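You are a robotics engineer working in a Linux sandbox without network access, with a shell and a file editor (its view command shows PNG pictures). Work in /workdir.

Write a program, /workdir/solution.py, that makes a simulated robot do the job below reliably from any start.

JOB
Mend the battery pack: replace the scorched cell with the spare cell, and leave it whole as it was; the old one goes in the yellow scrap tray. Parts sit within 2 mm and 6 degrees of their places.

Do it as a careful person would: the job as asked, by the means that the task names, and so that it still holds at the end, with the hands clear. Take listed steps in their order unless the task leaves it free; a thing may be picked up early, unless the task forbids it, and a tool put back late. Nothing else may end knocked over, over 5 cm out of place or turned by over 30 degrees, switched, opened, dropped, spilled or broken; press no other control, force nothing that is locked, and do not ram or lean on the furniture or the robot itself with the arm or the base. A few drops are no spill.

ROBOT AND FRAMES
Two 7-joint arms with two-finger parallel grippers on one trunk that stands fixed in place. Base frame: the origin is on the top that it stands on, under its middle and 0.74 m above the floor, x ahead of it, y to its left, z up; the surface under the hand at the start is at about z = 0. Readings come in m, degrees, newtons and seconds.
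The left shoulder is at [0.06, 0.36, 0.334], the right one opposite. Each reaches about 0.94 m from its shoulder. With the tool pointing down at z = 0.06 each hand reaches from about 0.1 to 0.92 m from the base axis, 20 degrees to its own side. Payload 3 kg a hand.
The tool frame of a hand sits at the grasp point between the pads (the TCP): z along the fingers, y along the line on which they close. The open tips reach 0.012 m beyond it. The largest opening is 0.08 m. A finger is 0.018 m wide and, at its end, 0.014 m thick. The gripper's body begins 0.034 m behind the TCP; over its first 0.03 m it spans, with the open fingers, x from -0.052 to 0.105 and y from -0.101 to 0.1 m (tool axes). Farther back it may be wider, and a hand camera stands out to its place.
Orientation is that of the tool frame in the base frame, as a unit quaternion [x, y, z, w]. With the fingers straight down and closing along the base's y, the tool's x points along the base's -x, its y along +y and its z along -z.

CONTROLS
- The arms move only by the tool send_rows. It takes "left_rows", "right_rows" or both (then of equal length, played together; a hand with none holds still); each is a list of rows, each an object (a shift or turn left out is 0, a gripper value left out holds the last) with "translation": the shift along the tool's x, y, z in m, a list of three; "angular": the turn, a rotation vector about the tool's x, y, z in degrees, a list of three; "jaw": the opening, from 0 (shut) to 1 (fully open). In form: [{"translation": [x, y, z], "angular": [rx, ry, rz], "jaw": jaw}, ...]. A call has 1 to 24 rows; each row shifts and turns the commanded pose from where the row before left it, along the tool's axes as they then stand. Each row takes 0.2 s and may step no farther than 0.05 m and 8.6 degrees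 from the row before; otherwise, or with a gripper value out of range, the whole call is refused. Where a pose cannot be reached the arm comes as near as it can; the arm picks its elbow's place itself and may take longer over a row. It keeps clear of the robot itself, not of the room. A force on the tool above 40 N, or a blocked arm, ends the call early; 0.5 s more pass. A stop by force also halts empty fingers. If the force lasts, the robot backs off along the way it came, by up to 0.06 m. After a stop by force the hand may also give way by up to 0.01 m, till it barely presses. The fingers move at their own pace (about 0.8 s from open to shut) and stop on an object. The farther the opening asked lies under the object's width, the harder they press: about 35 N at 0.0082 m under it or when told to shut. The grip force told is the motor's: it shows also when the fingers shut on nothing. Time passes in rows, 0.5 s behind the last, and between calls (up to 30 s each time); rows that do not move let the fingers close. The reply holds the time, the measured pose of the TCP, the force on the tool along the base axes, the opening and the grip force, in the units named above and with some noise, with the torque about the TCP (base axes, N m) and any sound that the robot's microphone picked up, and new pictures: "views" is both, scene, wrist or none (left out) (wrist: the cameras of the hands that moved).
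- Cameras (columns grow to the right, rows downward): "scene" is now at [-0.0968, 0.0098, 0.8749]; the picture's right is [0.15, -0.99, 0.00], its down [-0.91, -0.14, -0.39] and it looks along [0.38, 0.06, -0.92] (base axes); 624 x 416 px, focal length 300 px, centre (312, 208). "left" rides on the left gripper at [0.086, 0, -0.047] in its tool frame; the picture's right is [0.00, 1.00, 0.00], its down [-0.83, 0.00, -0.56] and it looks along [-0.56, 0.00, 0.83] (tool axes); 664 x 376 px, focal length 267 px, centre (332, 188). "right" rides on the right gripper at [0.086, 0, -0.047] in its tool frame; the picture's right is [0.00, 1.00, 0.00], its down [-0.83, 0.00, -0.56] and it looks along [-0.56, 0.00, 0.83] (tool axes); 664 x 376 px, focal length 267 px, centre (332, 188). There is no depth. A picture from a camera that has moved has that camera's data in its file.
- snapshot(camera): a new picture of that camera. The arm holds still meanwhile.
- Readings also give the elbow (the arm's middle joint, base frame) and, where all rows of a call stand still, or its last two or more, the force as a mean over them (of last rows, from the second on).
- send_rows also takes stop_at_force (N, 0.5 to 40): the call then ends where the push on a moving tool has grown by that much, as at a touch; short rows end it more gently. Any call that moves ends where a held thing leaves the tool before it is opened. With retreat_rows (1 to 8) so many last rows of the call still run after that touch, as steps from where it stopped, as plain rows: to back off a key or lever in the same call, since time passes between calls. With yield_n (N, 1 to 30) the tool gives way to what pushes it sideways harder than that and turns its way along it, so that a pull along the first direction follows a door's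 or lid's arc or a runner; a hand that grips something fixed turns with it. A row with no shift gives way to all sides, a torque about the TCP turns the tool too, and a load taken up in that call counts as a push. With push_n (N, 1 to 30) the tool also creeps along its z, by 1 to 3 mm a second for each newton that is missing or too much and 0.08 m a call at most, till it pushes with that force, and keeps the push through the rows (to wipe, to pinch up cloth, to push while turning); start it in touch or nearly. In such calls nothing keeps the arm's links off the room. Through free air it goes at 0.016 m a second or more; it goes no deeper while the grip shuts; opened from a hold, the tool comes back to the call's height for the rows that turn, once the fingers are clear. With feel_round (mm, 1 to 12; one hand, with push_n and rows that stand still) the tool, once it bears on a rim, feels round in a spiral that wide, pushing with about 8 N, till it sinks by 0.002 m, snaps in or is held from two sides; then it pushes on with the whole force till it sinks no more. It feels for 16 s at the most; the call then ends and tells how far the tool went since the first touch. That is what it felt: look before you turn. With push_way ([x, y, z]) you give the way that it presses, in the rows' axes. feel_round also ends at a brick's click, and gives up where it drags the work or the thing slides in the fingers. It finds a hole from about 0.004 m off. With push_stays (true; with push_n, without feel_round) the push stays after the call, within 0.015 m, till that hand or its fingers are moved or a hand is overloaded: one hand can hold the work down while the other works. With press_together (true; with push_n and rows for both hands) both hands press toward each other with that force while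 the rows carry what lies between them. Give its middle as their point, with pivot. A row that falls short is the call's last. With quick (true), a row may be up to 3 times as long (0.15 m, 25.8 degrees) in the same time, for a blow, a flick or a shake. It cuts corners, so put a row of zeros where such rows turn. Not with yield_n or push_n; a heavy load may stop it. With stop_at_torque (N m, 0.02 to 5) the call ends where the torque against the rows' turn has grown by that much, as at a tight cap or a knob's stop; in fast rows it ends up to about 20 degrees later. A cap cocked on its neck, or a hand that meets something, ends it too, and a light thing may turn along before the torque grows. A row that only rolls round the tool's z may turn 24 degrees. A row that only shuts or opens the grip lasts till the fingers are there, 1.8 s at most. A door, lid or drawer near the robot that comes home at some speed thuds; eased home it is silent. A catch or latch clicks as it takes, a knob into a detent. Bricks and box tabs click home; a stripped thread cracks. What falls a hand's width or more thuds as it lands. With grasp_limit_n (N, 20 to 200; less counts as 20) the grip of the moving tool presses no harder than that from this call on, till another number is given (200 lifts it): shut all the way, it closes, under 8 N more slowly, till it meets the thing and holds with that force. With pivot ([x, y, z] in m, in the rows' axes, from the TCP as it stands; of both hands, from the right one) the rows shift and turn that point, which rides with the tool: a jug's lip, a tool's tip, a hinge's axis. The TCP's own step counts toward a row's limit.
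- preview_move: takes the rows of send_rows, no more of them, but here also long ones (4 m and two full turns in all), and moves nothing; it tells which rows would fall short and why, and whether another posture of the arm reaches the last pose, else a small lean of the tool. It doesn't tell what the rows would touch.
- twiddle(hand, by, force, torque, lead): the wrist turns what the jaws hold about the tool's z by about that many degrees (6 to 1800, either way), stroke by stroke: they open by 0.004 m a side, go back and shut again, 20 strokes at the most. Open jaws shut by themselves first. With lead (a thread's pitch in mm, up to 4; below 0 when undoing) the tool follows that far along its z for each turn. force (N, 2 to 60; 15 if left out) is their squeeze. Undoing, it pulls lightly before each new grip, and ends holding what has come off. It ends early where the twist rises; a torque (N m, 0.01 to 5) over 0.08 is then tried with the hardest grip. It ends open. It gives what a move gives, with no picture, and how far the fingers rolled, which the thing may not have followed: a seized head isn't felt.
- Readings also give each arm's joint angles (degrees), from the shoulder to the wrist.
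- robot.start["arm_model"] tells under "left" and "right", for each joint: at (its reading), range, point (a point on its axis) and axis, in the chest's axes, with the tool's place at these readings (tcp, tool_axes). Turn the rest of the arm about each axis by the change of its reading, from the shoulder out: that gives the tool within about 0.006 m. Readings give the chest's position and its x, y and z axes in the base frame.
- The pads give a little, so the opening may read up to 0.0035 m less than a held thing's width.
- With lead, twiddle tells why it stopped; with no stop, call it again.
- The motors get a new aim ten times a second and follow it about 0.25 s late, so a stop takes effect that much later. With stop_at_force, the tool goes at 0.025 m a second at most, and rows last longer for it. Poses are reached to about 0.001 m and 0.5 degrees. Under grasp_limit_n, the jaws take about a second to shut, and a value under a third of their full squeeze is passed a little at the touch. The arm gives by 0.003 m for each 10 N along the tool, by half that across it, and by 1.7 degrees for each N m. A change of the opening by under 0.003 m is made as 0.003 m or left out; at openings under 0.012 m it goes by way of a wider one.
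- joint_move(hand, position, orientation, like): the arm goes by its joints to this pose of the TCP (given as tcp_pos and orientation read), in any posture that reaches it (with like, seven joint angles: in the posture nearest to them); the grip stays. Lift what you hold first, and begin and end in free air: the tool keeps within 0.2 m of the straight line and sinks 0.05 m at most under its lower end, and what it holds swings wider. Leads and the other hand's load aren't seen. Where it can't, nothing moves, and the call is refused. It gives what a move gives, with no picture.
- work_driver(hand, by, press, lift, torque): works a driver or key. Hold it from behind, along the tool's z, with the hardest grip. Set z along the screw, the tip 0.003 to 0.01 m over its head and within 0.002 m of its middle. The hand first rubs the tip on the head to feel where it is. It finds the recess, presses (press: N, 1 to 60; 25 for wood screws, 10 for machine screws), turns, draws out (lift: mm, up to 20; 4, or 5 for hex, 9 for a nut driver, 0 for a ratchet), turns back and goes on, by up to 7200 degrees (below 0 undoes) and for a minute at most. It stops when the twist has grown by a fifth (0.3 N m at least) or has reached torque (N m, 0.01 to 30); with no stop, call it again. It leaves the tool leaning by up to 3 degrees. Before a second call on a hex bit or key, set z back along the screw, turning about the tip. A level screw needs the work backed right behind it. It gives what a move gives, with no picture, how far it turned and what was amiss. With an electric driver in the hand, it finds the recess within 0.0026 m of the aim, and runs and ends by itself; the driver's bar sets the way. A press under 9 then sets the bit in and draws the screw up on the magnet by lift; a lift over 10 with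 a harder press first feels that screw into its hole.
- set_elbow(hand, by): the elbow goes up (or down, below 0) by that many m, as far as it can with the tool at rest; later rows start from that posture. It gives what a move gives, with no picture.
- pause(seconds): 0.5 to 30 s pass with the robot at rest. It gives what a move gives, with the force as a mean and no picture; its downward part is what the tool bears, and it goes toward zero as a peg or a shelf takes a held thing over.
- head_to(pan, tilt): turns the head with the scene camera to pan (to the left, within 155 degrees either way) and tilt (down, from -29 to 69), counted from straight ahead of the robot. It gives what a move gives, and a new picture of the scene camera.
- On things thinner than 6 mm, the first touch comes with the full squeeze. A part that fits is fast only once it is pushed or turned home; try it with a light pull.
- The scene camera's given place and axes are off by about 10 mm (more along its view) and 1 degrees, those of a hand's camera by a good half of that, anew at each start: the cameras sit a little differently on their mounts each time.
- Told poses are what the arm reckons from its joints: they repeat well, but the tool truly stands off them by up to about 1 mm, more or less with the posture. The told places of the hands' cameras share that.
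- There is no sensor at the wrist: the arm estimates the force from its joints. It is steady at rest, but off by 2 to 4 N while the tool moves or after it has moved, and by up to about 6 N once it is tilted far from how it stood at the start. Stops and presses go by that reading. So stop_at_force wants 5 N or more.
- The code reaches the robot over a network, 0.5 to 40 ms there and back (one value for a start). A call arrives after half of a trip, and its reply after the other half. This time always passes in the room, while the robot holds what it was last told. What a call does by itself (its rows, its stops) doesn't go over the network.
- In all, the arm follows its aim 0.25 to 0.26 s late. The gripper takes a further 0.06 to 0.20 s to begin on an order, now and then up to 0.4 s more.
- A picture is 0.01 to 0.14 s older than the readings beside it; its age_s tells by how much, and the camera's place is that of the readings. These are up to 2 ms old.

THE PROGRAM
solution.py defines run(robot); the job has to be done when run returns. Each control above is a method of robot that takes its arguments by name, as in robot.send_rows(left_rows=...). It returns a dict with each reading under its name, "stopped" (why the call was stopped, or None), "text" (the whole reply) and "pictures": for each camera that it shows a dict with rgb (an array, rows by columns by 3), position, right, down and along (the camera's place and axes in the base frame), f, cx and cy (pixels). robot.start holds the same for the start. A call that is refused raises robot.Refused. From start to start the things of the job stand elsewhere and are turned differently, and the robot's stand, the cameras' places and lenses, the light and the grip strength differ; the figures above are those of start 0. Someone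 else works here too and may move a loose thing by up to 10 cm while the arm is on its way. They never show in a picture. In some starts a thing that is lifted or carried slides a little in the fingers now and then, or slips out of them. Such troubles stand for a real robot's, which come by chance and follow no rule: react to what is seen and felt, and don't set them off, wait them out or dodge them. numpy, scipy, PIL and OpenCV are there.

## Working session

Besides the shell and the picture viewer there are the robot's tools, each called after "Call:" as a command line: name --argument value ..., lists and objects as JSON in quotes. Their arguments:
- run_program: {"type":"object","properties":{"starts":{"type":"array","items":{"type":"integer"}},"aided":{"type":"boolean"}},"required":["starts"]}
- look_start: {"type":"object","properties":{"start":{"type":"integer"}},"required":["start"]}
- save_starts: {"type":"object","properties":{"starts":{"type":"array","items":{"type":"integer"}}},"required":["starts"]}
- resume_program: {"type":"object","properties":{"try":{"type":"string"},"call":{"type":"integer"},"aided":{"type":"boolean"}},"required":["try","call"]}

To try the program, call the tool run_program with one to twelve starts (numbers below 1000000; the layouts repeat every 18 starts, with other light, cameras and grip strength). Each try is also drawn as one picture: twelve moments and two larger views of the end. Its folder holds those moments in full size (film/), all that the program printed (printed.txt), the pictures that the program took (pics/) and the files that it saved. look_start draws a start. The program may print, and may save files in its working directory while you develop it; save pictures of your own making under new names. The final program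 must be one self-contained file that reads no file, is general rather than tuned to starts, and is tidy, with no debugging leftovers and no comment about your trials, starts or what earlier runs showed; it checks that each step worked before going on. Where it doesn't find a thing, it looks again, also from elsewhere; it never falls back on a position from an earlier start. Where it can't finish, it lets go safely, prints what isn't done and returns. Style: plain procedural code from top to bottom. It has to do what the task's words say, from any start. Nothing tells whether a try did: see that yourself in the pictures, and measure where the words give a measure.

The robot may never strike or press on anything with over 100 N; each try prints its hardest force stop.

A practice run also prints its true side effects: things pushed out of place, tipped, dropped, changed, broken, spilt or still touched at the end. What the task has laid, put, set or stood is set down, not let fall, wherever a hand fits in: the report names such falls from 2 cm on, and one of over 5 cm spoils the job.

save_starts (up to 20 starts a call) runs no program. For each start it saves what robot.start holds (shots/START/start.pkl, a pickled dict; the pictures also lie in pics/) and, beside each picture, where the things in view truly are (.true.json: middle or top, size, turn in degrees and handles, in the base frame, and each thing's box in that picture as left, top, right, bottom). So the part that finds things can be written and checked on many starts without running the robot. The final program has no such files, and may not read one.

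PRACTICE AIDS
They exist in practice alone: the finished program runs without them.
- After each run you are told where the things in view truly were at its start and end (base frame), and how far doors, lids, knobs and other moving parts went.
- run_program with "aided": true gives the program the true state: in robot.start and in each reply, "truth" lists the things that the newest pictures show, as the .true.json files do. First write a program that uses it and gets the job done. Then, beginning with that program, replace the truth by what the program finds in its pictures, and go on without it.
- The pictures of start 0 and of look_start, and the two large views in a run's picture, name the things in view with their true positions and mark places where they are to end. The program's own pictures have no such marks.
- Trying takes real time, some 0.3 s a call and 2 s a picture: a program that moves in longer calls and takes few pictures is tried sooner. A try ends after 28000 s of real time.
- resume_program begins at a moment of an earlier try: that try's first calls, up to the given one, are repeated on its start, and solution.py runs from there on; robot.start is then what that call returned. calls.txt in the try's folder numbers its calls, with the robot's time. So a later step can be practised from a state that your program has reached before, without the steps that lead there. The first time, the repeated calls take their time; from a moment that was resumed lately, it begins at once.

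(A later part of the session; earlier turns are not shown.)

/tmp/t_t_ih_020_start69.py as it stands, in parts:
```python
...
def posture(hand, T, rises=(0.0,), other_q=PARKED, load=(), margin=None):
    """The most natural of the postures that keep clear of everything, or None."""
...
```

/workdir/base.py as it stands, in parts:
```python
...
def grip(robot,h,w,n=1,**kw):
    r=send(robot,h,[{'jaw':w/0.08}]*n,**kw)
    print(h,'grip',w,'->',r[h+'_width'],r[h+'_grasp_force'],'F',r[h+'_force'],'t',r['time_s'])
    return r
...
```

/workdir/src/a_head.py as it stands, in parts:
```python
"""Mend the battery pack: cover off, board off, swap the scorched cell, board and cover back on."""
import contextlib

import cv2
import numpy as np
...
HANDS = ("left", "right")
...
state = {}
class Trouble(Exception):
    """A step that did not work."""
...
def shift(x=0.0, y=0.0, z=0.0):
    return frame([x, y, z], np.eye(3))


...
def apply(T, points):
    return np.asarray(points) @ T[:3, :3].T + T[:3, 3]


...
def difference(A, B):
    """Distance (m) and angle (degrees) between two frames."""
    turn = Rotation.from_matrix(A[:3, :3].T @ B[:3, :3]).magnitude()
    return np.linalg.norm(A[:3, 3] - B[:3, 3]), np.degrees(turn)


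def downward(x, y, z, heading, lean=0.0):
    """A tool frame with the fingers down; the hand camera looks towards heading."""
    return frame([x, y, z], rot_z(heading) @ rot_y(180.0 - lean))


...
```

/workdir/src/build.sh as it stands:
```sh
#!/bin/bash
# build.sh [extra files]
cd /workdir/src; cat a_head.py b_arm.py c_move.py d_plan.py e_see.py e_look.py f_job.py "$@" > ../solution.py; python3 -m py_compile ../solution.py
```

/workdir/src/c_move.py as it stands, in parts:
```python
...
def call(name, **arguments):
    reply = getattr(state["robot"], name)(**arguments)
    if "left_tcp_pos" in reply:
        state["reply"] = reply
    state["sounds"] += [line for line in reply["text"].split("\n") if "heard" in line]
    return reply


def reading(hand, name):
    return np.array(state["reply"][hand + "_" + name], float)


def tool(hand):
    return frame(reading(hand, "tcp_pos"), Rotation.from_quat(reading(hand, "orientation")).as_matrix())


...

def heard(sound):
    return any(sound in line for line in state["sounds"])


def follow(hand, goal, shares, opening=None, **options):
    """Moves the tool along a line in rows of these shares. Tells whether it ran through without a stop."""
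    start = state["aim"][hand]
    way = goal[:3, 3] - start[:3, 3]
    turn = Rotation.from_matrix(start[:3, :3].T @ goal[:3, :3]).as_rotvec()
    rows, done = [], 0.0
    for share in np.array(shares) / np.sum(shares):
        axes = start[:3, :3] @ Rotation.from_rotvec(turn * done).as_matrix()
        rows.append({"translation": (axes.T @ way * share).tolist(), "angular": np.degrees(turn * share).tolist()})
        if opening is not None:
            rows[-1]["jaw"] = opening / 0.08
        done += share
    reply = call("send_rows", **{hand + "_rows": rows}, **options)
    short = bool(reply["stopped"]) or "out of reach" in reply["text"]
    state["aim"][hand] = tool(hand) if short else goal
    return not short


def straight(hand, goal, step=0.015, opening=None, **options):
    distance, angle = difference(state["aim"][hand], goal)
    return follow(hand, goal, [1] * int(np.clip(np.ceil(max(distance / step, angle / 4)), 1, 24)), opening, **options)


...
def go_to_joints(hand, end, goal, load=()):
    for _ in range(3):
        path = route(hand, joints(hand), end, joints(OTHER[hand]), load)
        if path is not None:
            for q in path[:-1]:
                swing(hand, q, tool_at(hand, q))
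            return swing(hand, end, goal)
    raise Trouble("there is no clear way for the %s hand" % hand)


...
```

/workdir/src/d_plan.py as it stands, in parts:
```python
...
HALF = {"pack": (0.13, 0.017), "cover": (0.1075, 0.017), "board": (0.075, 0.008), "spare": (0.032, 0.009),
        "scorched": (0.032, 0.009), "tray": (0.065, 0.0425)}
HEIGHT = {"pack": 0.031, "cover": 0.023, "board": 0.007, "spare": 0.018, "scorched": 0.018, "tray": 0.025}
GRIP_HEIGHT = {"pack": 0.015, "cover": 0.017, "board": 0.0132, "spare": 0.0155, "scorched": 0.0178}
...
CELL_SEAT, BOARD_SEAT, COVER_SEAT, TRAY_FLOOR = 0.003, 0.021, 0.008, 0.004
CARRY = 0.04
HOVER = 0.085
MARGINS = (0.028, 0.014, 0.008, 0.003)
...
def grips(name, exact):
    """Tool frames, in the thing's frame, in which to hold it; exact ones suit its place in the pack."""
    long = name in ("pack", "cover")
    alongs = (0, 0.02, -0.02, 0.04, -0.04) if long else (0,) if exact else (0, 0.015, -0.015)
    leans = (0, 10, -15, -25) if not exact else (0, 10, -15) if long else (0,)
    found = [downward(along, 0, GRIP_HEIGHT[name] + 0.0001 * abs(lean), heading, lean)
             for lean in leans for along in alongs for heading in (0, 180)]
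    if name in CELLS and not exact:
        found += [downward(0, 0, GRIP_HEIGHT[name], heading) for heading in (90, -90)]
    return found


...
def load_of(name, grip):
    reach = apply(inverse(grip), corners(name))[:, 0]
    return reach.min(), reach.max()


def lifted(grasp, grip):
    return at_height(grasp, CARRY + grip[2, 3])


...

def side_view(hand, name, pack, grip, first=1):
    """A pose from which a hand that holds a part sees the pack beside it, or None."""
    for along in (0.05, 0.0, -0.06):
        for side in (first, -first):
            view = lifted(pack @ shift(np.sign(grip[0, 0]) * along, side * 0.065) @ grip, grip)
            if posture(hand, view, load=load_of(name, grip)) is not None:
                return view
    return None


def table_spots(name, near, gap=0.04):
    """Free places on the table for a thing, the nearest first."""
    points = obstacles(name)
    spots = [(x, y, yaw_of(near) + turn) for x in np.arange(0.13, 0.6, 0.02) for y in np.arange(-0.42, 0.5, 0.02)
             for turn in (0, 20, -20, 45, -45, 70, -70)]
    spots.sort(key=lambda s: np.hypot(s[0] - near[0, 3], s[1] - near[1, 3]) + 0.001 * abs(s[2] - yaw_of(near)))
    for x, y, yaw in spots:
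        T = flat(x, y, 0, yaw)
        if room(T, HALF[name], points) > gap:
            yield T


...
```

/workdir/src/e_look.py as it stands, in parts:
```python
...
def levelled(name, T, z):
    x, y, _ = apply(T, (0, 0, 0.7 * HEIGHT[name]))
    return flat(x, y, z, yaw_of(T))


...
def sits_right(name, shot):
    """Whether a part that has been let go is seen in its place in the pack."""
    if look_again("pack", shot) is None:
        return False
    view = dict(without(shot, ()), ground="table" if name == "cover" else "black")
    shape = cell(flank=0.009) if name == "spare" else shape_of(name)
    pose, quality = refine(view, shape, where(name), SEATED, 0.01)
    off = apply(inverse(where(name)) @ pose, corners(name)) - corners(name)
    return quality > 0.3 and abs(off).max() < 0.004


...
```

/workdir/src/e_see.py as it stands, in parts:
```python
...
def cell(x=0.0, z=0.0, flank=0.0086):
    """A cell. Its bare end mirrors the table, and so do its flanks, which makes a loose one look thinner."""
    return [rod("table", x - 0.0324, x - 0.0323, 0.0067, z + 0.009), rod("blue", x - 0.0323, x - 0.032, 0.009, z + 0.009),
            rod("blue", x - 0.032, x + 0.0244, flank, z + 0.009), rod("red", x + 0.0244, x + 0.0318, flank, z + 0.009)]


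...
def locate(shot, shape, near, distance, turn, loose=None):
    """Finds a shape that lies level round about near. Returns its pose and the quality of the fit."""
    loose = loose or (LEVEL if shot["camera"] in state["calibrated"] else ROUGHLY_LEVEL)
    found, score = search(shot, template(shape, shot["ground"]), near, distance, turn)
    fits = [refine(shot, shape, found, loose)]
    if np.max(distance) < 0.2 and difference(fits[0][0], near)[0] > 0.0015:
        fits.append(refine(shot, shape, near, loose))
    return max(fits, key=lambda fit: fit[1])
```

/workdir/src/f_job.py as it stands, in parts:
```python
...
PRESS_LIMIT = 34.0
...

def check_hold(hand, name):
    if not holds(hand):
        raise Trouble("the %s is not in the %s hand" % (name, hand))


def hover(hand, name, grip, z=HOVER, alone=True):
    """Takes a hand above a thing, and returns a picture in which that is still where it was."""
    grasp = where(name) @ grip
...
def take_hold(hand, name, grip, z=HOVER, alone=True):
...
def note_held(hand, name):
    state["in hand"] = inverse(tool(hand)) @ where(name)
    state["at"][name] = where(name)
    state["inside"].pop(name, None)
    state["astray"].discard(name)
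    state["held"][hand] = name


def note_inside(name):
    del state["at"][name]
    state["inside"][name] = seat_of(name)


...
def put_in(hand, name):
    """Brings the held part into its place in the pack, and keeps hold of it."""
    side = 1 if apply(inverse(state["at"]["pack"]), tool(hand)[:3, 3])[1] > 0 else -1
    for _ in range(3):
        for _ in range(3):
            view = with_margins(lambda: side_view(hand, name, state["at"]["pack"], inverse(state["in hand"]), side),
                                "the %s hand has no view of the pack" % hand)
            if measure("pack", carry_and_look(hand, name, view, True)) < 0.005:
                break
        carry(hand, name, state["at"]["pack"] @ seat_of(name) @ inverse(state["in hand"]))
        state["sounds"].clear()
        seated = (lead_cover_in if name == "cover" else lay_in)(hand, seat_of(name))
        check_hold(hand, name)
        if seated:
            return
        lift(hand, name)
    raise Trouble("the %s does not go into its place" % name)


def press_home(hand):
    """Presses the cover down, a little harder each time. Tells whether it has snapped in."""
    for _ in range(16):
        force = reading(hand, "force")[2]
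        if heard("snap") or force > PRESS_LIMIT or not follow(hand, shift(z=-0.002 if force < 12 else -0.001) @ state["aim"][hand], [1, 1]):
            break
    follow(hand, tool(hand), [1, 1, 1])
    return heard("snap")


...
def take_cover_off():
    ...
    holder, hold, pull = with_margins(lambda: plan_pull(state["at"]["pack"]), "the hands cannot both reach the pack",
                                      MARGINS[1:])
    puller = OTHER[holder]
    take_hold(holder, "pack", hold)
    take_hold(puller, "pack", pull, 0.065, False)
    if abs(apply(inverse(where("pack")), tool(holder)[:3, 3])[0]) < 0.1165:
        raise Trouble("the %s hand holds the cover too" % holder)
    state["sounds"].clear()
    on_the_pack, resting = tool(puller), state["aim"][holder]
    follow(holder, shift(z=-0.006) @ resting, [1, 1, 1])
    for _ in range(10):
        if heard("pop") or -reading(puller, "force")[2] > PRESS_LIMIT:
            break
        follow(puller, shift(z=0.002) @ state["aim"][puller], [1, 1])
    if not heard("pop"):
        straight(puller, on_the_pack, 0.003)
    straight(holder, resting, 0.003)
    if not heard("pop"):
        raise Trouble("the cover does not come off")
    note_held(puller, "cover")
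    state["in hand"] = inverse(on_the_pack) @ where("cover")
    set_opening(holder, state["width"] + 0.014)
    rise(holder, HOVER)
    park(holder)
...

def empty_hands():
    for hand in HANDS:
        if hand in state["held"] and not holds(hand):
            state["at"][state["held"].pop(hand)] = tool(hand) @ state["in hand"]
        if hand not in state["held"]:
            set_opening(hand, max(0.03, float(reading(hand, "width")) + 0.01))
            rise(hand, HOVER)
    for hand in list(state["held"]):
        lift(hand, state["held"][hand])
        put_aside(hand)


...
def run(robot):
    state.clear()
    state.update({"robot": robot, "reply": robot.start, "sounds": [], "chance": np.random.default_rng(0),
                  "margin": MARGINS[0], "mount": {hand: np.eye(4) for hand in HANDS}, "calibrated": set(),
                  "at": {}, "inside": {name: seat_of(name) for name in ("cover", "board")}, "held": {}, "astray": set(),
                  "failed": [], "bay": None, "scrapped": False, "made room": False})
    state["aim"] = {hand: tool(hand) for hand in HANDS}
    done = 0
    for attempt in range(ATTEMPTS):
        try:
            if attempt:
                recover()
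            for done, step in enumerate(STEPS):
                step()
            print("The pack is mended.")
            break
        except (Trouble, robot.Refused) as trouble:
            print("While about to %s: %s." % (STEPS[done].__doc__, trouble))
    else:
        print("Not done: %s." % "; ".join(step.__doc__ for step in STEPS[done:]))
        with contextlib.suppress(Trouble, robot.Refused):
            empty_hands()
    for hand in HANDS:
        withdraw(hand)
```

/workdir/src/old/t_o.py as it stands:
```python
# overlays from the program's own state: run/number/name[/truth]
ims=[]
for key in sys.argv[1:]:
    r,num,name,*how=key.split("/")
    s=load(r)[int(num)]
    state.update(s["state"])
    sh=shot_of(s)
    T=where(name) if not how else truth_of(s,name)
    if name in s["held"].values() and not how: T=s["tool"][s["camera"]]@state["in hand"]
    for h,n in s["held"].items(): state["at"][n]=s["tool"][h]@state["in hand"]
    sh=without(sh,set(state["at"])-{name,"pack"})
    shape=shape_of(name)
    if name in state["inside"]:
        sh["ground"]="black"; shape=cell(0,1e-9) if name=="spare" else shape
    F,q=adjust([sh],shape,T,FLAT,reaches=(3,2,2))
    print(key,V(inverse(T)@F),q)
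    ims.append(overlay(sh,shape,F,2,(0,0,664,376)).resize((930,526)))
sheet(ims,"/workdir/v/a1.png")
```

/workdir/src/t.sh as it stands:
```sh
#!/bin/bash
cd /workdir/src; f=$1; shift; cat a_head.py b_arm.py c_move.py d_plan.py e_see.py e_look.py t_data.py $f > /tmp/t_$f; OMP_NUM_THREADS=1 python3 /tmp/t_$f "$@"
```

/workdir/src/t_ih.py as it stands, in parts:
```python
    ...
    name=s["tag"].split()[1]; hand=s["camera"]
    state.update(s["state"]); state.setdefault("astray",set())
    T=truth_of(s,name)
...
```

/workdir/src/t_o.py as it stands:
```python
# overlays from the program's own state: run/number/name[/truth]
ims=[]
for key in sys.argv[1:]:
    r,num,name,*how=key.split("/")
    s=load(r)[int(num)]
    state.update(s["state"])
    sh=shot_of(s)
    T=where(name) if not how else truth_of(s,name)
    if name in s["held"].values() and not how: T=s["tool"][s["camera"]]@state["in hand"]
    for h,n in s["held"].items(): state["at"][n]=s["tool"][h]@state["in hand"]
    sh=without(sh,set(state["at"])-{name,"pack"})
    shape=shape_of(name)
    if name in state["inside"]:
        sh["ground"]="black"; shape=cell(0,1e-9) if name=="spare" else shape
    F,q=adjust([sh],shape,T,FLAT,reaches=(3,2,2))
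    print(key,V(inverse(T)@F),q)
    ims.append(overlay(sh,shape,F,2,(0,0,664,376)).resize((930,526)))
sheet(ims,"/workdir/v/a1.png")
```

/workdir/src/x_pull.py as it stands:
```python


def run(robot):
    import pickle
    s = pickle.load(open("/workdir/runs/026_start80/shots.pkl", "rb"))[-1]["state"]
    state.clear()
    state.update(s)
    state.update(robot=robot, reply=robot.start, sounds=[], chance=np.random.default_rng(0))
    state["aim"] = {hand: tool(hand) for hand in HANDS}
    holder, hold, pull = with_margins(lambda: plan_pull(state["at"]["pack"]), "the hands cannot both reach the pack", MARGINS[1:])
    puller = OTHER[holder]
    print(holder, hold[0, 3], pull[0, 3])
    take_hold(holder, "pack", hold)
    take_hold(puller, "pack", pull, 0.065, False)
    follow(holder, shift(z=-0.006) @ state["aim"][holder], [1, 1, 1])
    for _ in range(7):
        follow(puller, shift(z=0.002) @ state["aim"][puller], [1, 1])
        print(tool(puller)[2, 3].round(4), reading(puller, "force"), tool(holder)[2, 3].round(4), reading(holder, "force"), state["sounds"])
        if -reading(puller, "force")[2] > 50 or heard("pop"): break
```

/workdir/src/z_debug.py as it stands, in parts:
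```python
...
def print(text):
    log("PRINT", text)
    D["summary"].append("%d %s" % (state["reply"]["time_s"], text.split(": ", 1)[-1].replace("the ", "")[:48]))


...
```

Call:
resume_program --try "026_start80" --call 168

```text
start 80: the program ran to its end; ended at 277 s after 24 calls; force stops 1, the hardest at 40 N; side effects: pk shell is still touched; pk cover is still touched; picture: runs/028_start80/film.png
truly, at the start (base frame, m): battery pack shell middle [0.292, 0.027, 0.016], turned -93.0 degrees; spare cell middle [0.142, 0.034, 0.009], turned 176.0 degrees; pack cover middle [0.292, 0.027, 0.02], turned -93.0 degrees; scrap top [0.386, 0.305, 0.004], turned -52.0 degrees; leaflet middle [0.582, -0.013, 0.133], turned -92.0 degrees; yellow scrap tray middle [0.386, 0.305, 0.013], turned -52.0 degrees; spare cell rest middle [0.278, -0.165, 0.003], turned -90.0 degrees
truly, at the end (base frame, m): battery pack shell middle [0.295, 0.026, 0.024], turned -93.0 degrees; pack cover middle [0.295, 0.026, 0.028], turned -93.0 degrees; spare cell rest middle [0.278, -0.165, 0.003], turned -90.0 degrees; leaflet middle [0.582, -0.013, 0.133], turned -92.0 degrees
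right 0.12079999999999999 0.012
0.0257 [ 0.1  0.9 -2.6] 0.0207 [1.6 1.4 3.1] []
0.0263 [ 1.6  2.2 -1.8] 0.0208 [-0.7  3.  14.2] []
0.0287 [ 0.8  2.  -8.6] 0.0211 [ 0.6 -0.8  4.7] []
0.0292 [-0.3  0.2 -3.3] 0.021 [ 0.5  0.5 -0.1] []
0.0303 [ 0.2 -0.2 -5.5] 0.0214 [1.3 0.6 0.2] []
0.0315 [ 0.4  0.6 -7.9] 0.0221 [ 1.4 -0.3  2.4] []
0.0329 [-0.9  0.1 -9.1] 0.0226 [2.4 1.2 4.5] []
```

```bash
cd /workdir && python3 - <<'E'
s=open('src/x_pull.py').read()
s=s.replace('''    take_hold(holder, "pack", hold)
''','''    old = call
    def loud(name, **k):
        r = old(name, **k)
        print(name, list(k)[:1], r["stopped"], r.get("left_force"), r.get("right_force"), r.get("left_tcp_pos"), r.get("right_tcp_pos")) if name != "snapshot" else None
        return r
    globals()["call"] = loud
    take_hold(holder, "pack", hold)
''').replace('range(7)','range(3)').replace('        print(tool(puller)','        0 and print(tool(puller)')
open('src/x_pull.py','w').write(s)
E
src/build.sh x_pull.py; grep "take_hold\|feel" runs/026_start80/log.txt | head -6 | cut -c1-200
```

```text
[  64.3] see #13 left take_hold : pack s0.32 r0.27 r0.93 (0.2922 0.0264 0.0000 -93.1) d [-0.1 -0.1 0.0 | 0.0 0.0 0.1] err [0.6 0.3 -0.5 | 0.0 0.0 -0.1] tilt 0  
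[  68.2] feel left (0.2987 0.1462 0.0220 -93.1) 8.0000 0.0030 -> 0.0000 [-0.7  0.   1.7]
[  69.6] take_hold left pack (-0.1200 0.0000 0.0220 0.0) -> None 0.0338 36.2 N at (0.2982 0.1462 0.0221 -93.1)
[  74.3] see #15 right take_hold : pack s0.41 r0.99 (0.2927 0.0271 0.0000 -93.1) d [-0.4 0.4 0.0 | 0.0 0.0 -0.0] err [-0.2 0.7 -0.5 | 0.0 0.0 -0.1] tilt 0  
[  77.8] feel right (0.2927 0.0271 0.0250 86.9) 8.0000 0.0030 -> 0.0000 [ 0.1 -0.5  0.7]
[  79.5] take_hold right pack (0.0000 0.0000 0.0250 -180.0) 0.0650 False -> None 0.0336 36.4 N at (0.2924 0.0279 0.0241 86.9)
```

Call:
resume_program --try "026_start80" --call 168

```text
start 80: the program ran to its end; ended at 273 s after 20 calls; force stops 0; side effects: pk shell is still touched; pk cover is still touched; picture: runs/029_start80/film.png
truly, at the start (base frame, m): battery pack shell middle [0.292, 0.027, 0.016], turned -93.0 degrees; spare cell middle [0.142, 0.034, 0.009], turned 176.0 degrees; pack cover middle [0.292, 0.027, 0.02], turned -93.0 degrees; scrap top [0.386, 0.305, 0.004], turned -52.0 degrees; leaflet middle [0.582, -0.013, 0.133], turned -92.0 degrees; yellow scrap tray middle [0.386, 0.305, 0.013], turned -52.0 degrees; spare cell rest middle [0.278, -0.165, 0.003], turned -90.0 degrees
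truly, at the end (base frame, m): battery pack shell middle [0.295, 0.024, 0.018], turned -93.0 degrees; pack cover middle [0.295, 0.024, 0.022], turned -93.0 degrees; spare cell rest middle [0.278, -0.165, 0.003], turned -90.0 degrees; leaflet middle [0.582, -0.013, 0.133], turned -92.0 degrees
right 0.12079999999999999 0.012
send_rows ['right_rows'] None [-1.2, 1.3, 0.7] [0.6, 3.4, -0.4] [0.4913, 0.4276, 0.4534] [0.4918, -0.4289, 0.4532]
joint_move ['hand'] None [-1.3, 1.2, 0.6] [1.5, 0.0, -0.6] [0.4914, 0.4275, 0.4534] [0.2889, -0.094, 0.0848]
send_rows ['right_rows'] None [-1.6, 1.3, 0.7] [0.9, 0.5, -0.1] [0.4914, 0.4276, 0.4535] [0.2881, -0.0968, 0.0477]
send_rows ['right_rows'] None [-1.6, 1.3, 0.6] [0.9, 0.4, -0.2] [0.4914, 0.4276, 0.4534] [0.2882, -0.0969, 0.0479]
send_rows ['right_rows'] None [-1.7, 1.0, 0.6] [2.5, 1.1, 2.3] [0.4913, 0.4277, 0.4534] [0.2882, -0.0968, 0.0218]
send_rows ['right_rows'] None [-1.6, 1.2, 0.5] [2.6, 1.7, 1.8] [0.4914, 0.4276, 0.4534] [0.2879, -0.0969, 0.0217]
send_rows ['left_rows'] None [-1.8, 1.4, 0.3] [2.0, 1.1, 2.2] [0.4918, 0.4288, 0.4533] [0.2878, -0.0969, 0.0217]
joint_move ['hand'] None [0.5, -0.3, 0.5] [1.1, 1.1, -0.3] [0.2939, 0.0106, 0.0651] [0.2878, -0.097, 0.0217]
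send_rows ['left_rows'] None [-1.9, 0.1, 1.2] [0.0, 1.3, -1.4] [0.2938, 0.0112, 0.0482] [0.288, -0.097, 0.0219]
send_rows ['left_rows'] None [-1.8, 0.1, 0.9] [-0.2, 0.2, -1.5] [0.2939, 0.0112, 0.0483] [0.2879, -0.0973, 0.0217]
send_rows ['left_rows'] None [-0.1, 0.4, 2.9] [0.7, -0.4, -0.5] [0.2945, 0.0101, 0.025] [0.288, -0.0973, 0.0217]
send_rows ['left_rows'] None [-0.4, 0.1, 1.3] [1.8, -1.4, -0.9] [0.2943, 0.01, 0.0251] [0.288, -0.0974, 0.0219]
send_rows ['right_rows'] None [0.7, 1.3, 1.2] [-1.9, 0.2, 13.6] [0.2944, 0.0105, 0.025] [0.2883, -0.0969, 0.0216]
send_rows ['left_rows'] None [-0.6, -1.3, -4.8] [-2.7, -3.8, 25.1] [0.2944, 0.0105, 0.0254] [0.2883, -0.0969, 0.0216]
send_rows ['left_rows'] None [0.2, -0.5, -7.4] [0.0, -1.2, 14.7] [0.2942, 0.0106, 0.0261] [0.2886, -0.0968, 0.0216]
send_rows ['left_rows'] None [0.7, 0.2, -9.7] [-0.3, -3.3, 17.6] [0.2944, 0.0109, 0.0272] [0.2888, -0.0965, 0.0216]
```

```bash
cd /workdir && grep -h -B2 "heard: pop" runs/02[04]_*/log.txt | grep pulling | awk '{s=$0; sub(/.*\) \[/,"",s); sub(/\].*/,"",s); n=split(s,a," "); printf "%s ", a[n]}'; echo; grep -h "grip.* pack\|make room" runs/02[04]_*/log.txt | grep -A1 "make room" | grep -v "^--" | cut -c1-120 | head -24
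cat > src/x_pull.py <<'E'


def run(robot):
    state.clear()
    state.update(robot=robot, reply=robot.start, sounds=[])
    state["aim"] = {hand: tool(hand) for hand in HANDS}
    hand = "right"
    print(tool(hand)[2, 3].round(4), reading(hand, "force"), reading(hand, "width"))
    for dz in (0.001, 0.001, 0.002, 0.004, 0.008, 0.012, 0.012):
        follow(hand, shift(z=dz) @ state["aim"][hand], [1, 1])
        print(tool(hand)[2, 3].round(4), reading(hand, "force"), reading(hand, "width"), state["sounds"])
E
src/build.sh x_pull.py
```

```text
-2.7 -3.8 -3.5 -3.3 -6.6 -5.6 -1.7 -2.4 -5.8 -2.4 -5.4 -5.6 -3.1 -2.8 -5.2 -5.7 -5.5 
[  57.1] make room right (0.0000 0.0000 0.0150 0.0) (0.2300 0.1000 0.0000 -102.2) 0.014
[  73.9] grip right pack 0.0338 39.1 [-1.7  1.2 -0.8] (0.2010 0.1003 0.0155 -102.2)
[  61.1] make room right (0.0000 0.0000 0.0150 0.0) (0.2100 0.0800 0.0000 -94.3) 0.014
[  77.8] grip right pack 0.0334 43.4 [-0.7 -0.3  0.3] (0.1757 0.0947 0.0157 -94.6)
[  61.3] make room left (0.0400 0.0000 0.0165 0.0) (0.3100 -0.0400 0.0000 -81.2) 0.014
[  78.2] grip left pack 0.0337 34.0 [-1.6 -0.7  0.7] (0.3314 -0.0726 0.0170 -101.6)
[  60.1] make room right (0.0000 0.0000 0.0150 0.0) (0.2100 0.0800 0.0000 -61.8) 0.014
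[  78.8] grip right pack 0.0336 33.5 [ 0.3 -2.9  1.9] (0.1816 0.1444 0.0155 -81.9)
[  58.5] make room right (0.0000 0.0000 0.0150 0.0) (0.2300 0.0000 0.0000 -111.2) 0.014
[  75.8] grip right pack 0.0338 35.8 [ 0.  -1.3  0.3] (0.1984 0.0011 0.0149 -111.2)
[  58.1] make room right (0.0000 0.0000 0.0150 0.0) (0.2300 0.1000 0.0000 -102.3) 0.014
[  75.7] grip right pack 0.0338 38.7 [-1.5  1.1 -0.5] (0.2006 0.1000 0.0157 -102.1)
[  62.2] make room right (0.0000 0.0000 0.0150 0.0) (0.2100 0.0800 0.0000 -94.1) 0.014
[  79.4] grip right pack 0.0334 42.7 [1.2 0.2 1. ] (0.1765 0.0944 0.0153 -94.3)
[  61.1] make room right (0.0000 0.0000 0.0165 -180.0) (0.2100 0.0800 0.0000 -61.9) 0.008
[  76.3] grip right pack 0.0336 33.5 [-0.9 -1.  -1. ] (0.1811 0.1450 0.0170 98.1)
```

Call:
resume_program --try "026_start81" --call 43

```text
start 81: the program ran to its end; ended at 81 s after 7 calls; force stops 0; side effects: pk shell is still touched; pk cover is still touched; picture: runs/030_start81/film.png
truly, at the start (base frame, m): battery pack shell middle [0.343, 0.071, 0.016], turned -102.0 degrees; spare cell middle [0.195, -0.075, 0.009], turned 122.0 degrees; pack cover middle [0.343, 0.071, 0.02], turned -102.0 degrees; scrap top [0.287, 0.31, 0.004], turned -87.0 degrees; leaflet middle [0.522, 0.1, 0.133], turned -94.0 degrees; yellow scrap tray middle [0.287, 0.31, 0.013], turned -87.0 degrees; spare cell rest middle [0.278, -0.165, 0.003], turned -90.0 degrees
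truly, at the end (base frame, m): battery pack shell middle [0.343, 0.072, 0.055], turned -102.0 degrees; spare cell middle [0.195, -0.075, 0.009], turned 122.0 degrees; pack cover middle [0.342, 0.072, 0.059], turned -102.0 degrees; scrap top [0.287, 0.31, 0.004], turned -87.0 degrees; leaflet middle [0.522, 0.1, 0.133], turned -94.0 degrees; spare cell rest middle [0.278, -0.165, 0.003], turned -90.0 degrees; yellow scrap tray middle [0.287, 0.31, 0.013], turned -87.0 degrees
0.0152 [-1.4 -1.1  0.9] 0.0336
0.0155 [-1.1 -1.5  0.9] 0.0336 ['heard: pop']
0.0168 [-0.6 -0.9  0.2] 0.0336 ['heard: pop']
0.0197 [-0.6 -0.8 -2.3] 0.0336 ['heard: pop']
0.0236 [-0.8 -1.2 -2.1] 0.0336 ['heard: pop']
0.031 [-0.6 -1.6 -2.2] 0.0336 ['heard: pop']
0.0432 [ 0.  -1.8 -1.7] 0.0336 ['heard: pop']
0.0552 [-0.1 -1.  -1.2] 0.0336 ['heard: pop']
```

```bash
cd /workdir && grep -H "heard\|leaves\|left the\|no longer" runs/020_*/log.txt | grep -v "pop$" | cut -c10-150 | head -30; sed -n '/^\[ 27[0-9]/,/^\[ 32[0-9]/p' runs/026_start85/log.txt | grep -v "survey\|leaflet" | cut -c1-220 | head -24
```

```text
start66/log.txt:[  96.7]    >> joint_move stopped (left hand): the held thing left the tool; the commanded pose is now the measured one
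start66/log.txt:[  96.7] TROUBLE the left arm did not get through (stopped (left hand): the held thing left the tool; the commanded pose is n
start66/log.txt:[ 359.3]    >> send_rows heard: snap
start67/log.txt:[ 424.8]    >> send_rows heard: snap
start68/log.txt:[ 185.4]    >> send_rows stopped in row 1 (right hand): the held thing left the tool; the commanded pose is now the measured 
start69/log.txt:[ 289.2]    >> send_rows heard: snap
start70/log.txt:[ 374.3]    >> send_rows heard: snap
start71/log.txt:[ 250.1]    >> send_rows heard: snap
start73/log.txt:[ 150.2]    >> send_rows stopped in row 6 (right hand): the held thing left the tool; the commanded pose is now the measured 
start73/log.txt:[ 150.2] TROUBLE the scorched could not be lifted (stopped in row 6 (right hand): the held thing left the tool; the commanded
start75/log.txt:[ 144.1]    >> send_rows stopped in row 6 (left hand): the held thing left the tool; the commanded pose is now the measured o
start75/log.txt:[ 144.1] TROUBLE the cover could not be lifted (stopped in row 6 (left hand): the held thing left the tool; the commanded pos
start77/log.txt:[ 288.2]    >> send_rows heard: snap
start78/log.txt:[ 230.8]    >> send_rows stopped in row 9 (left hand): the held thing left the tool; the commanded pose is now the measured o
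start78/log.txt:[ 230.8] TROUBLE the cover could not be lifted (stopped in row 9 (left hand): the held thing left the tool; the commanded pos
start78/log.txt:[ 290.0]    >> send_rows heard: snap
[ 274.2] see #42 right hover : cover s0.56 r0.97 (0.3706 0.2397 0.0000 -32.0) d [0.3 0.4 0.0 | 0.0 0.0 0.6] err [1.5 0.6 -0.5 | 0.0 0.0 0.0] tilt 0  
[ 275.8] see #43 right take_hold : cover s0.53 r0.96 (0.3705 0.2401 0.0000 -31.9) d [-0.3 0.3 0.0 | 0.0 0.0 0.0] err [1.2 0.9 -0.5 | 0.0 0.0 0.1] tilt 0  
[ 279.9] feel right (0.3705 0.2401 0.0170 -31.9) 8.0000 0.0030 -> 0.0000 [-0.1  1.4 -0.5]
[ 280.8] take_hold right cover (0.0000 0.0000 0.0170 0.0) -> None 0.0336 40.2 N at (0.3704 0.2401 0.0166 -31.9)
[ 282.6]    >> send_rows stopped in row 7 (right hand): the held thing left the tool
[ 282.6] PRINT While about to snap the cover on: the cover could not be lifted (stopped in row 7 (right hand): the held thing left the tool; the commanded pose is now the measured one).
[ 282.6] recover
[ 289.7] pick right cover (0.0000 0.0000 0.0170 -180.0)
[ 296.7] see #45 right hover : cover s0.59 r0.94 r0.94 (0.3706 0.2407 0.0000 -31.7) d [1.1 1.4 0.0 | 0.0 0.0 0.0] err [0.7 0.1 -0.5 | 0.0 0.0 0.3] tilt 0  
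[ 298.3] see #46 right take_hold : cover s0.57 r0.97 (0.3708 0.2411 0.0000 -31.7) d [-0.0 0.4 0.0 | 0.0 0.0 0.0] err [0.7 0.5 -0.5 | 0.0 0.0 0.3] tilt 0  
[ 302.4] feel right (0.3708 0.2411 0.0170 148.3) 8.0000 0.0030 -> 0.0000 [-0.6  0.5 -1.3]
[ 303.3] take_hold right cover (0.0000 0.0000 0.0170 -180.0) -> None 0.0336 40.0 N at (0.3710 0.2406 0.0166 148.1)
[ 305.6] held #47 right lift : cover r0.79 d [-0.1 0.1 -0.0 | -0.0 0.0 0.0] err [0.7 0.0 0.5 | -0.0 0.0 0.3] tilt 0  
[ 308.1] held #48 right carry_and_look : cover r0.75 d [-0.6 0.9 -0.1 | -0.0 0.0 0.0] err [0.2 0.6 -0.6 | -0.0 0.2 0.3] tilt 0  
[ 308.1] see #48 right carry_and_look : pack s0.25 r0.61 r0.61 (0.2335 0.0993 0.0000 -101.8) d [-0.7 2.0 0.0 | 0.0 0.0 -0.0] err [-0.6 1.4 -0.5 | 0.0 0.0 0.2] tilt 0  
[ 313.9] feel right (0.2316 0.0965 0.0478 78.0) 8.0000 -> 0.0000 [ 0.7  0.8 -0.5]
[ 315.6]    >> send_rows stopped in row 5 (right hand): touch
[ 315.6] feel right (0.2326 0.1014 0.0478 78.0) 8.0000 -> 0.0004 [-1.2 -0.5 -0.7]
[ 317.3] feel right (0.2326 0.1015 0.0407 78.0) 8.0000 -> 0.0000 [ 0.2  1.  -0.6]
[ 319.9] feel right (0.2326 0.1015 0.0247 78.0) -> 0.0000 [ 0.  -1.5  0.6]
[ 323.5]    >> send_rows heard: snap
```

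```bash
cd /workdir/src && python3 - <<'E'
s=open('t_o.py').read()
s=s.replace('state.update(s["state"])','state.update(s["state"]); state.setdefault("astray",set())').replace('cell(0,1e-9)','cell(flank=0.009)').replace("FLAT","LEVEL")
open('t_o.py','w').write(s)
E
./t.sh t_o.py 026_start82/45/pack 026_start82/51/pack
```

```text
026_start82/45/pack [ 1.22  0.09 -0.01  0.    0.   -0.03] 0.203100960115899
026_start82/51/pack [ 0.67  0.74 -0.09  0.08  0.07  0.06] 0.6823719186846434
```

View /workdir/v/a1.png

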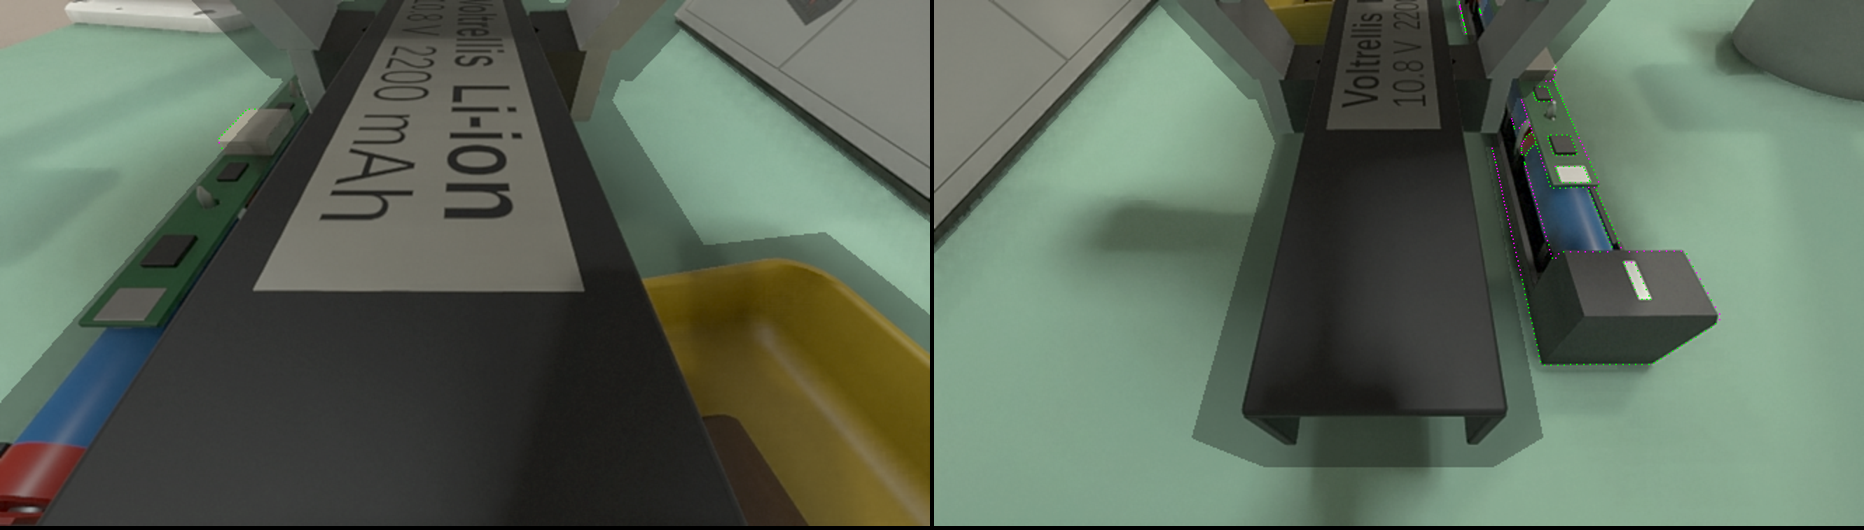

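```bash
cd /workdir/src && cat > ed.py <<'E'
def sub(f,a,b):
    s=open(f).read(); assert s.count(a)==1,(f,a,s.count(a)); open(f,"w").write(s.replace(a,b))
def between(f,a,b,new):
    s=open(f).read(); i=s.index(a); j=s.index(b,i); open(f,"w").write(s[:i]+new+s[j:])
E
python3 - <<'E'
from ed import *
sub("c_move.py",'''    state["sounds"] += [line for line in reply["text"].split("\\n") if "heard" in line]
''','''    for sound in re.findall("pop|snap", " ".join(re.findall("heard.*", reply["text"]))):
        state["latched"] = sound == "snap"
''')
between("c_move.py","def heard(","def follow(","")
sub("a_head.py","import contextlib\n","import contextlib\nimport re\n")
sub("e_see.py",'''    if np.max(distance) < 0.2 and difference(fits[0][0], near)[0] > 0.0015:
''','''    if np.max(distance) < 0.2 and (fits[0][1] < 0.8 or difference(fits[0][0], near)[0] > 0.0015):
''')
sub("d_plan.py",'''    """Tool frames, in the thing's frame, in which to hold it; exact ones suit its place in the pack."""
    long = name in ("pack", "cover")
''','''    """Tool frames, in the thing's frame, in which to hold it; exact ones suit its place in the pack.

    The closed pack is held by its cover alone: fingers that pinch cover and shell together can spring the latch."""
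    long = name in ("pack", "cover")
    height = COVER_SEAT + 0.0145 if name == "pack" and "cover" in state["inside"] else GRIP_HEIGHT[name]
''')
sub("d_plan.py","found = [downward(along, 0, GRIP_HEIGHT[name] + 0.0001","found = [downward(along, 0, height + 0.0001")
sub("d_plan.py","found += [downward(0, 0, GRIP_HEIGHT[name], heading)","found += [downward(0, 0, height, heading)")
between("d_plan.py","def side_view(","def table_spots(",'''def side_view(hand, name, pack, grip, first=1):
    """A pose from which a hand that holds a part sees the pack beside it, or None."""
    over = apply(grip, CAMERA)[2]
    hidden = (HALF[name][1] + 0.003) * (CARRY + over) / (over - HEIGHT[name] - 0.003)
    aside = max(0.065, hidden + HALF["pack"][1])
    for along, out in ((0.05, 0.0), (0.0, 0.0), (0.05, -0.008), (0.0, -0.008), (-0.06, 0.0)):
        for side in (first, -first):
            view = lifted(pack @ shift(np.sign(grip[0, 0]) * along, side * (aside + out)) @ grip, grip)
            if posture(hand, view, load=load_of(name, grip)) is not None:
                return view
    return None


''')
sub("d_plan.py","CARRY = 0.04\n","CAMERA = (0.086, 0.0, -0.047)\nCARRY = 0.04\n")
f="f_job.py"
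sub(f,'''        state["sounds"].clear()
        seated''','''        seated''')
sub(f,'''        if heard("snap") or force > PRESS_LIMIT or not follow(hand, shift(z=-0.002 if force < 12 else -0.001) @ state["aim"][hand], [1, 1]):
            break
''','''        deeper = shift(z=-0.002 if force < 12 else -0.001) @ state["aim"][hand]
        if state["latched"] or force > PRESS_LIMIT or not follow(hand, deeper, [1, 1]):
            break
''')
sub(f,'''    return heard("snap")''','''    return state["latched"]''')
sub(f,'''    state["sounds"].clear()
    on_the_pack''','''    on_the_pack''')
sub(f,'''        if heard("pop") or -reading''','''        if not state["latched"] or -reading''')
sub(f,'''    if not heard("pop"):
        straight(puller''','''    if state["latched"]:
        straight(puller''')
sub(f,'''    if not heard("pop"):
        raise''','''    if state["latched"]:
        raise''')
sub(f,'"sounds": [], ','"latched": True, ')
sub(f,'''def check_hold(hand, name):
''','''def check_hold(hand, name):
    if state["held"].get(hand) == "pack" and "cover" in state["inside"] and not state["latched"]:
        state["at"]["pack"] = tool(hand) @ state["in hand"]
        note_held(hand, "cover")
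        state["at"]["pack"] = levelled("pack", state["at"]["pack"], 0.0)
        raise Trouble("the pack has come off its cover")
''')
sub(f,'''    empty_hands()
    if "home" not in state:
        return
''','''    empty_hands()
    if "home" not in state:
        return
    if state["latched"] and "cover" in state["at"]:
        note_inside("cover")
''')
E
./build.sh z_debug.py; cat t_plan.py; time ./par.sh t_plan.py 2>&1 | cut -c1-200 | tail -22
```

```text
import json,time,pickle
np.set_printoptions(suppress=True,linewidth=200,precision=3)
def P(T): return '(%.3f %.3f %.0f)'%(T[0,3],T[1,3],wrap(yaw_of(T)))
for i in range(int(sys.argv[1]),18,int(sys.argv[2])):
    L=json.load(open(f'../shots/{i}/pics/000_scene.true.json'))['things']
    state['reply']=pickle.load(open(f'../shots/{i}/start.pkl','rb'))
    T={t['name']:t for t in L if t['name']!='leaflet' or t['centre'][1]>-0.4}
    F=lambda n:flat(*T[n].get('centre',T[n].get('top'))[:2],0,T[n]['yaw'])
    state['leaflet']=F('leaflet')@shift(y=-0.0965); state['bay']=None; state['failed']=[]
    state['inside']={'cover':0}; state['at']={'pack':F('battery pack shell'),'spare':F('spare cell'),'tray':F('scrap')}
    state['clutter']=np.vstack([spread(F('leaflet'),(0.21,0.0965),0.012)]+([spread(F('spare cell rest'),(0.038,0.018))] if 'spare cell rest' in T else []))
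    t=time.time(); pack=state['at']['pack']; out=f'{i} {P(pack)}'
    def levers(pack):
        o=''
        for p in PULLS:
            r=with_margins(lambda:plan_pull(pack,[p]))
            o+=str(MARGINS.index(state['margin'])) if r else '-'
        return o
    out+=' '+levers(pack)
    state['margin']=MARGINS[2]
    if not workable(pack):
        planner=lambda: plan_move('pack',pack,work_spots(pack))
        hand,grip,pack=with_margins(planner,'x',MARGINS[1:]); state['at']['pack']=pack
        out+=f' -> {P(pack)} by {hand} m={state["margin"]} '+levers(pack)
    print(out,round(time.time()-t,1))
0 (0.283 0.005 -53) ----13 0.2
1 (0.266 -0.022 -131) ----13 0.3
2 (0.246 0.094 -128) ---3-2 0.2
3 (0.180 0.144 -82) ------ -> (0.210 0.080 -62) by right m=0.008 -1-1-2 1.9
4 (0.278 0.081 -96) 111112 0.1
5 (0.197 0.001 -111) ------ -> (0.230 0.000 -111) by left m=0.014 ----12 0.6
6 (0.284 -0.033 -123) --2-12 0.2
7 (0.356 0.074 -100) 111112 0.2
8 (0.292 0.027 -93) ----12 0.2
9 (0.343 0.071 -102) 222222 -> (0.310 0.080 -102) by right m=0.014 111112 0.6
10 (0.144 0.029 -108) ------ -> (0.190 0.060 -88) by right m=0.008 -----2 4.1
11 (0.171 0.087 -115) ------ -> (0.210 -0.040 -95) by right m=0.014 ----12 1.4
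12 (0.277 0.078 -113) 111112 0.1
13 (0.201 0.100 -102) ------ -> (0.230 0.100 -102) by right m=0.014 -1---- 0.6
14 (0.177 0.094 -94) ------ -> (0.210 0.080 -94) by right m=0.014 ---1-2 0.6
15 (0.339 -0.033 -101) ----32 -> (0.310 -0.040 -81) by left m=0.014 --1112 0.6
16 (0.295 -0.022 -109) 2-1112 0.1
17 (0.308 0.037 -155) ---1-2 0.3
real	0m7.010s
user	0m13.048s
sys	0m0.161s
```

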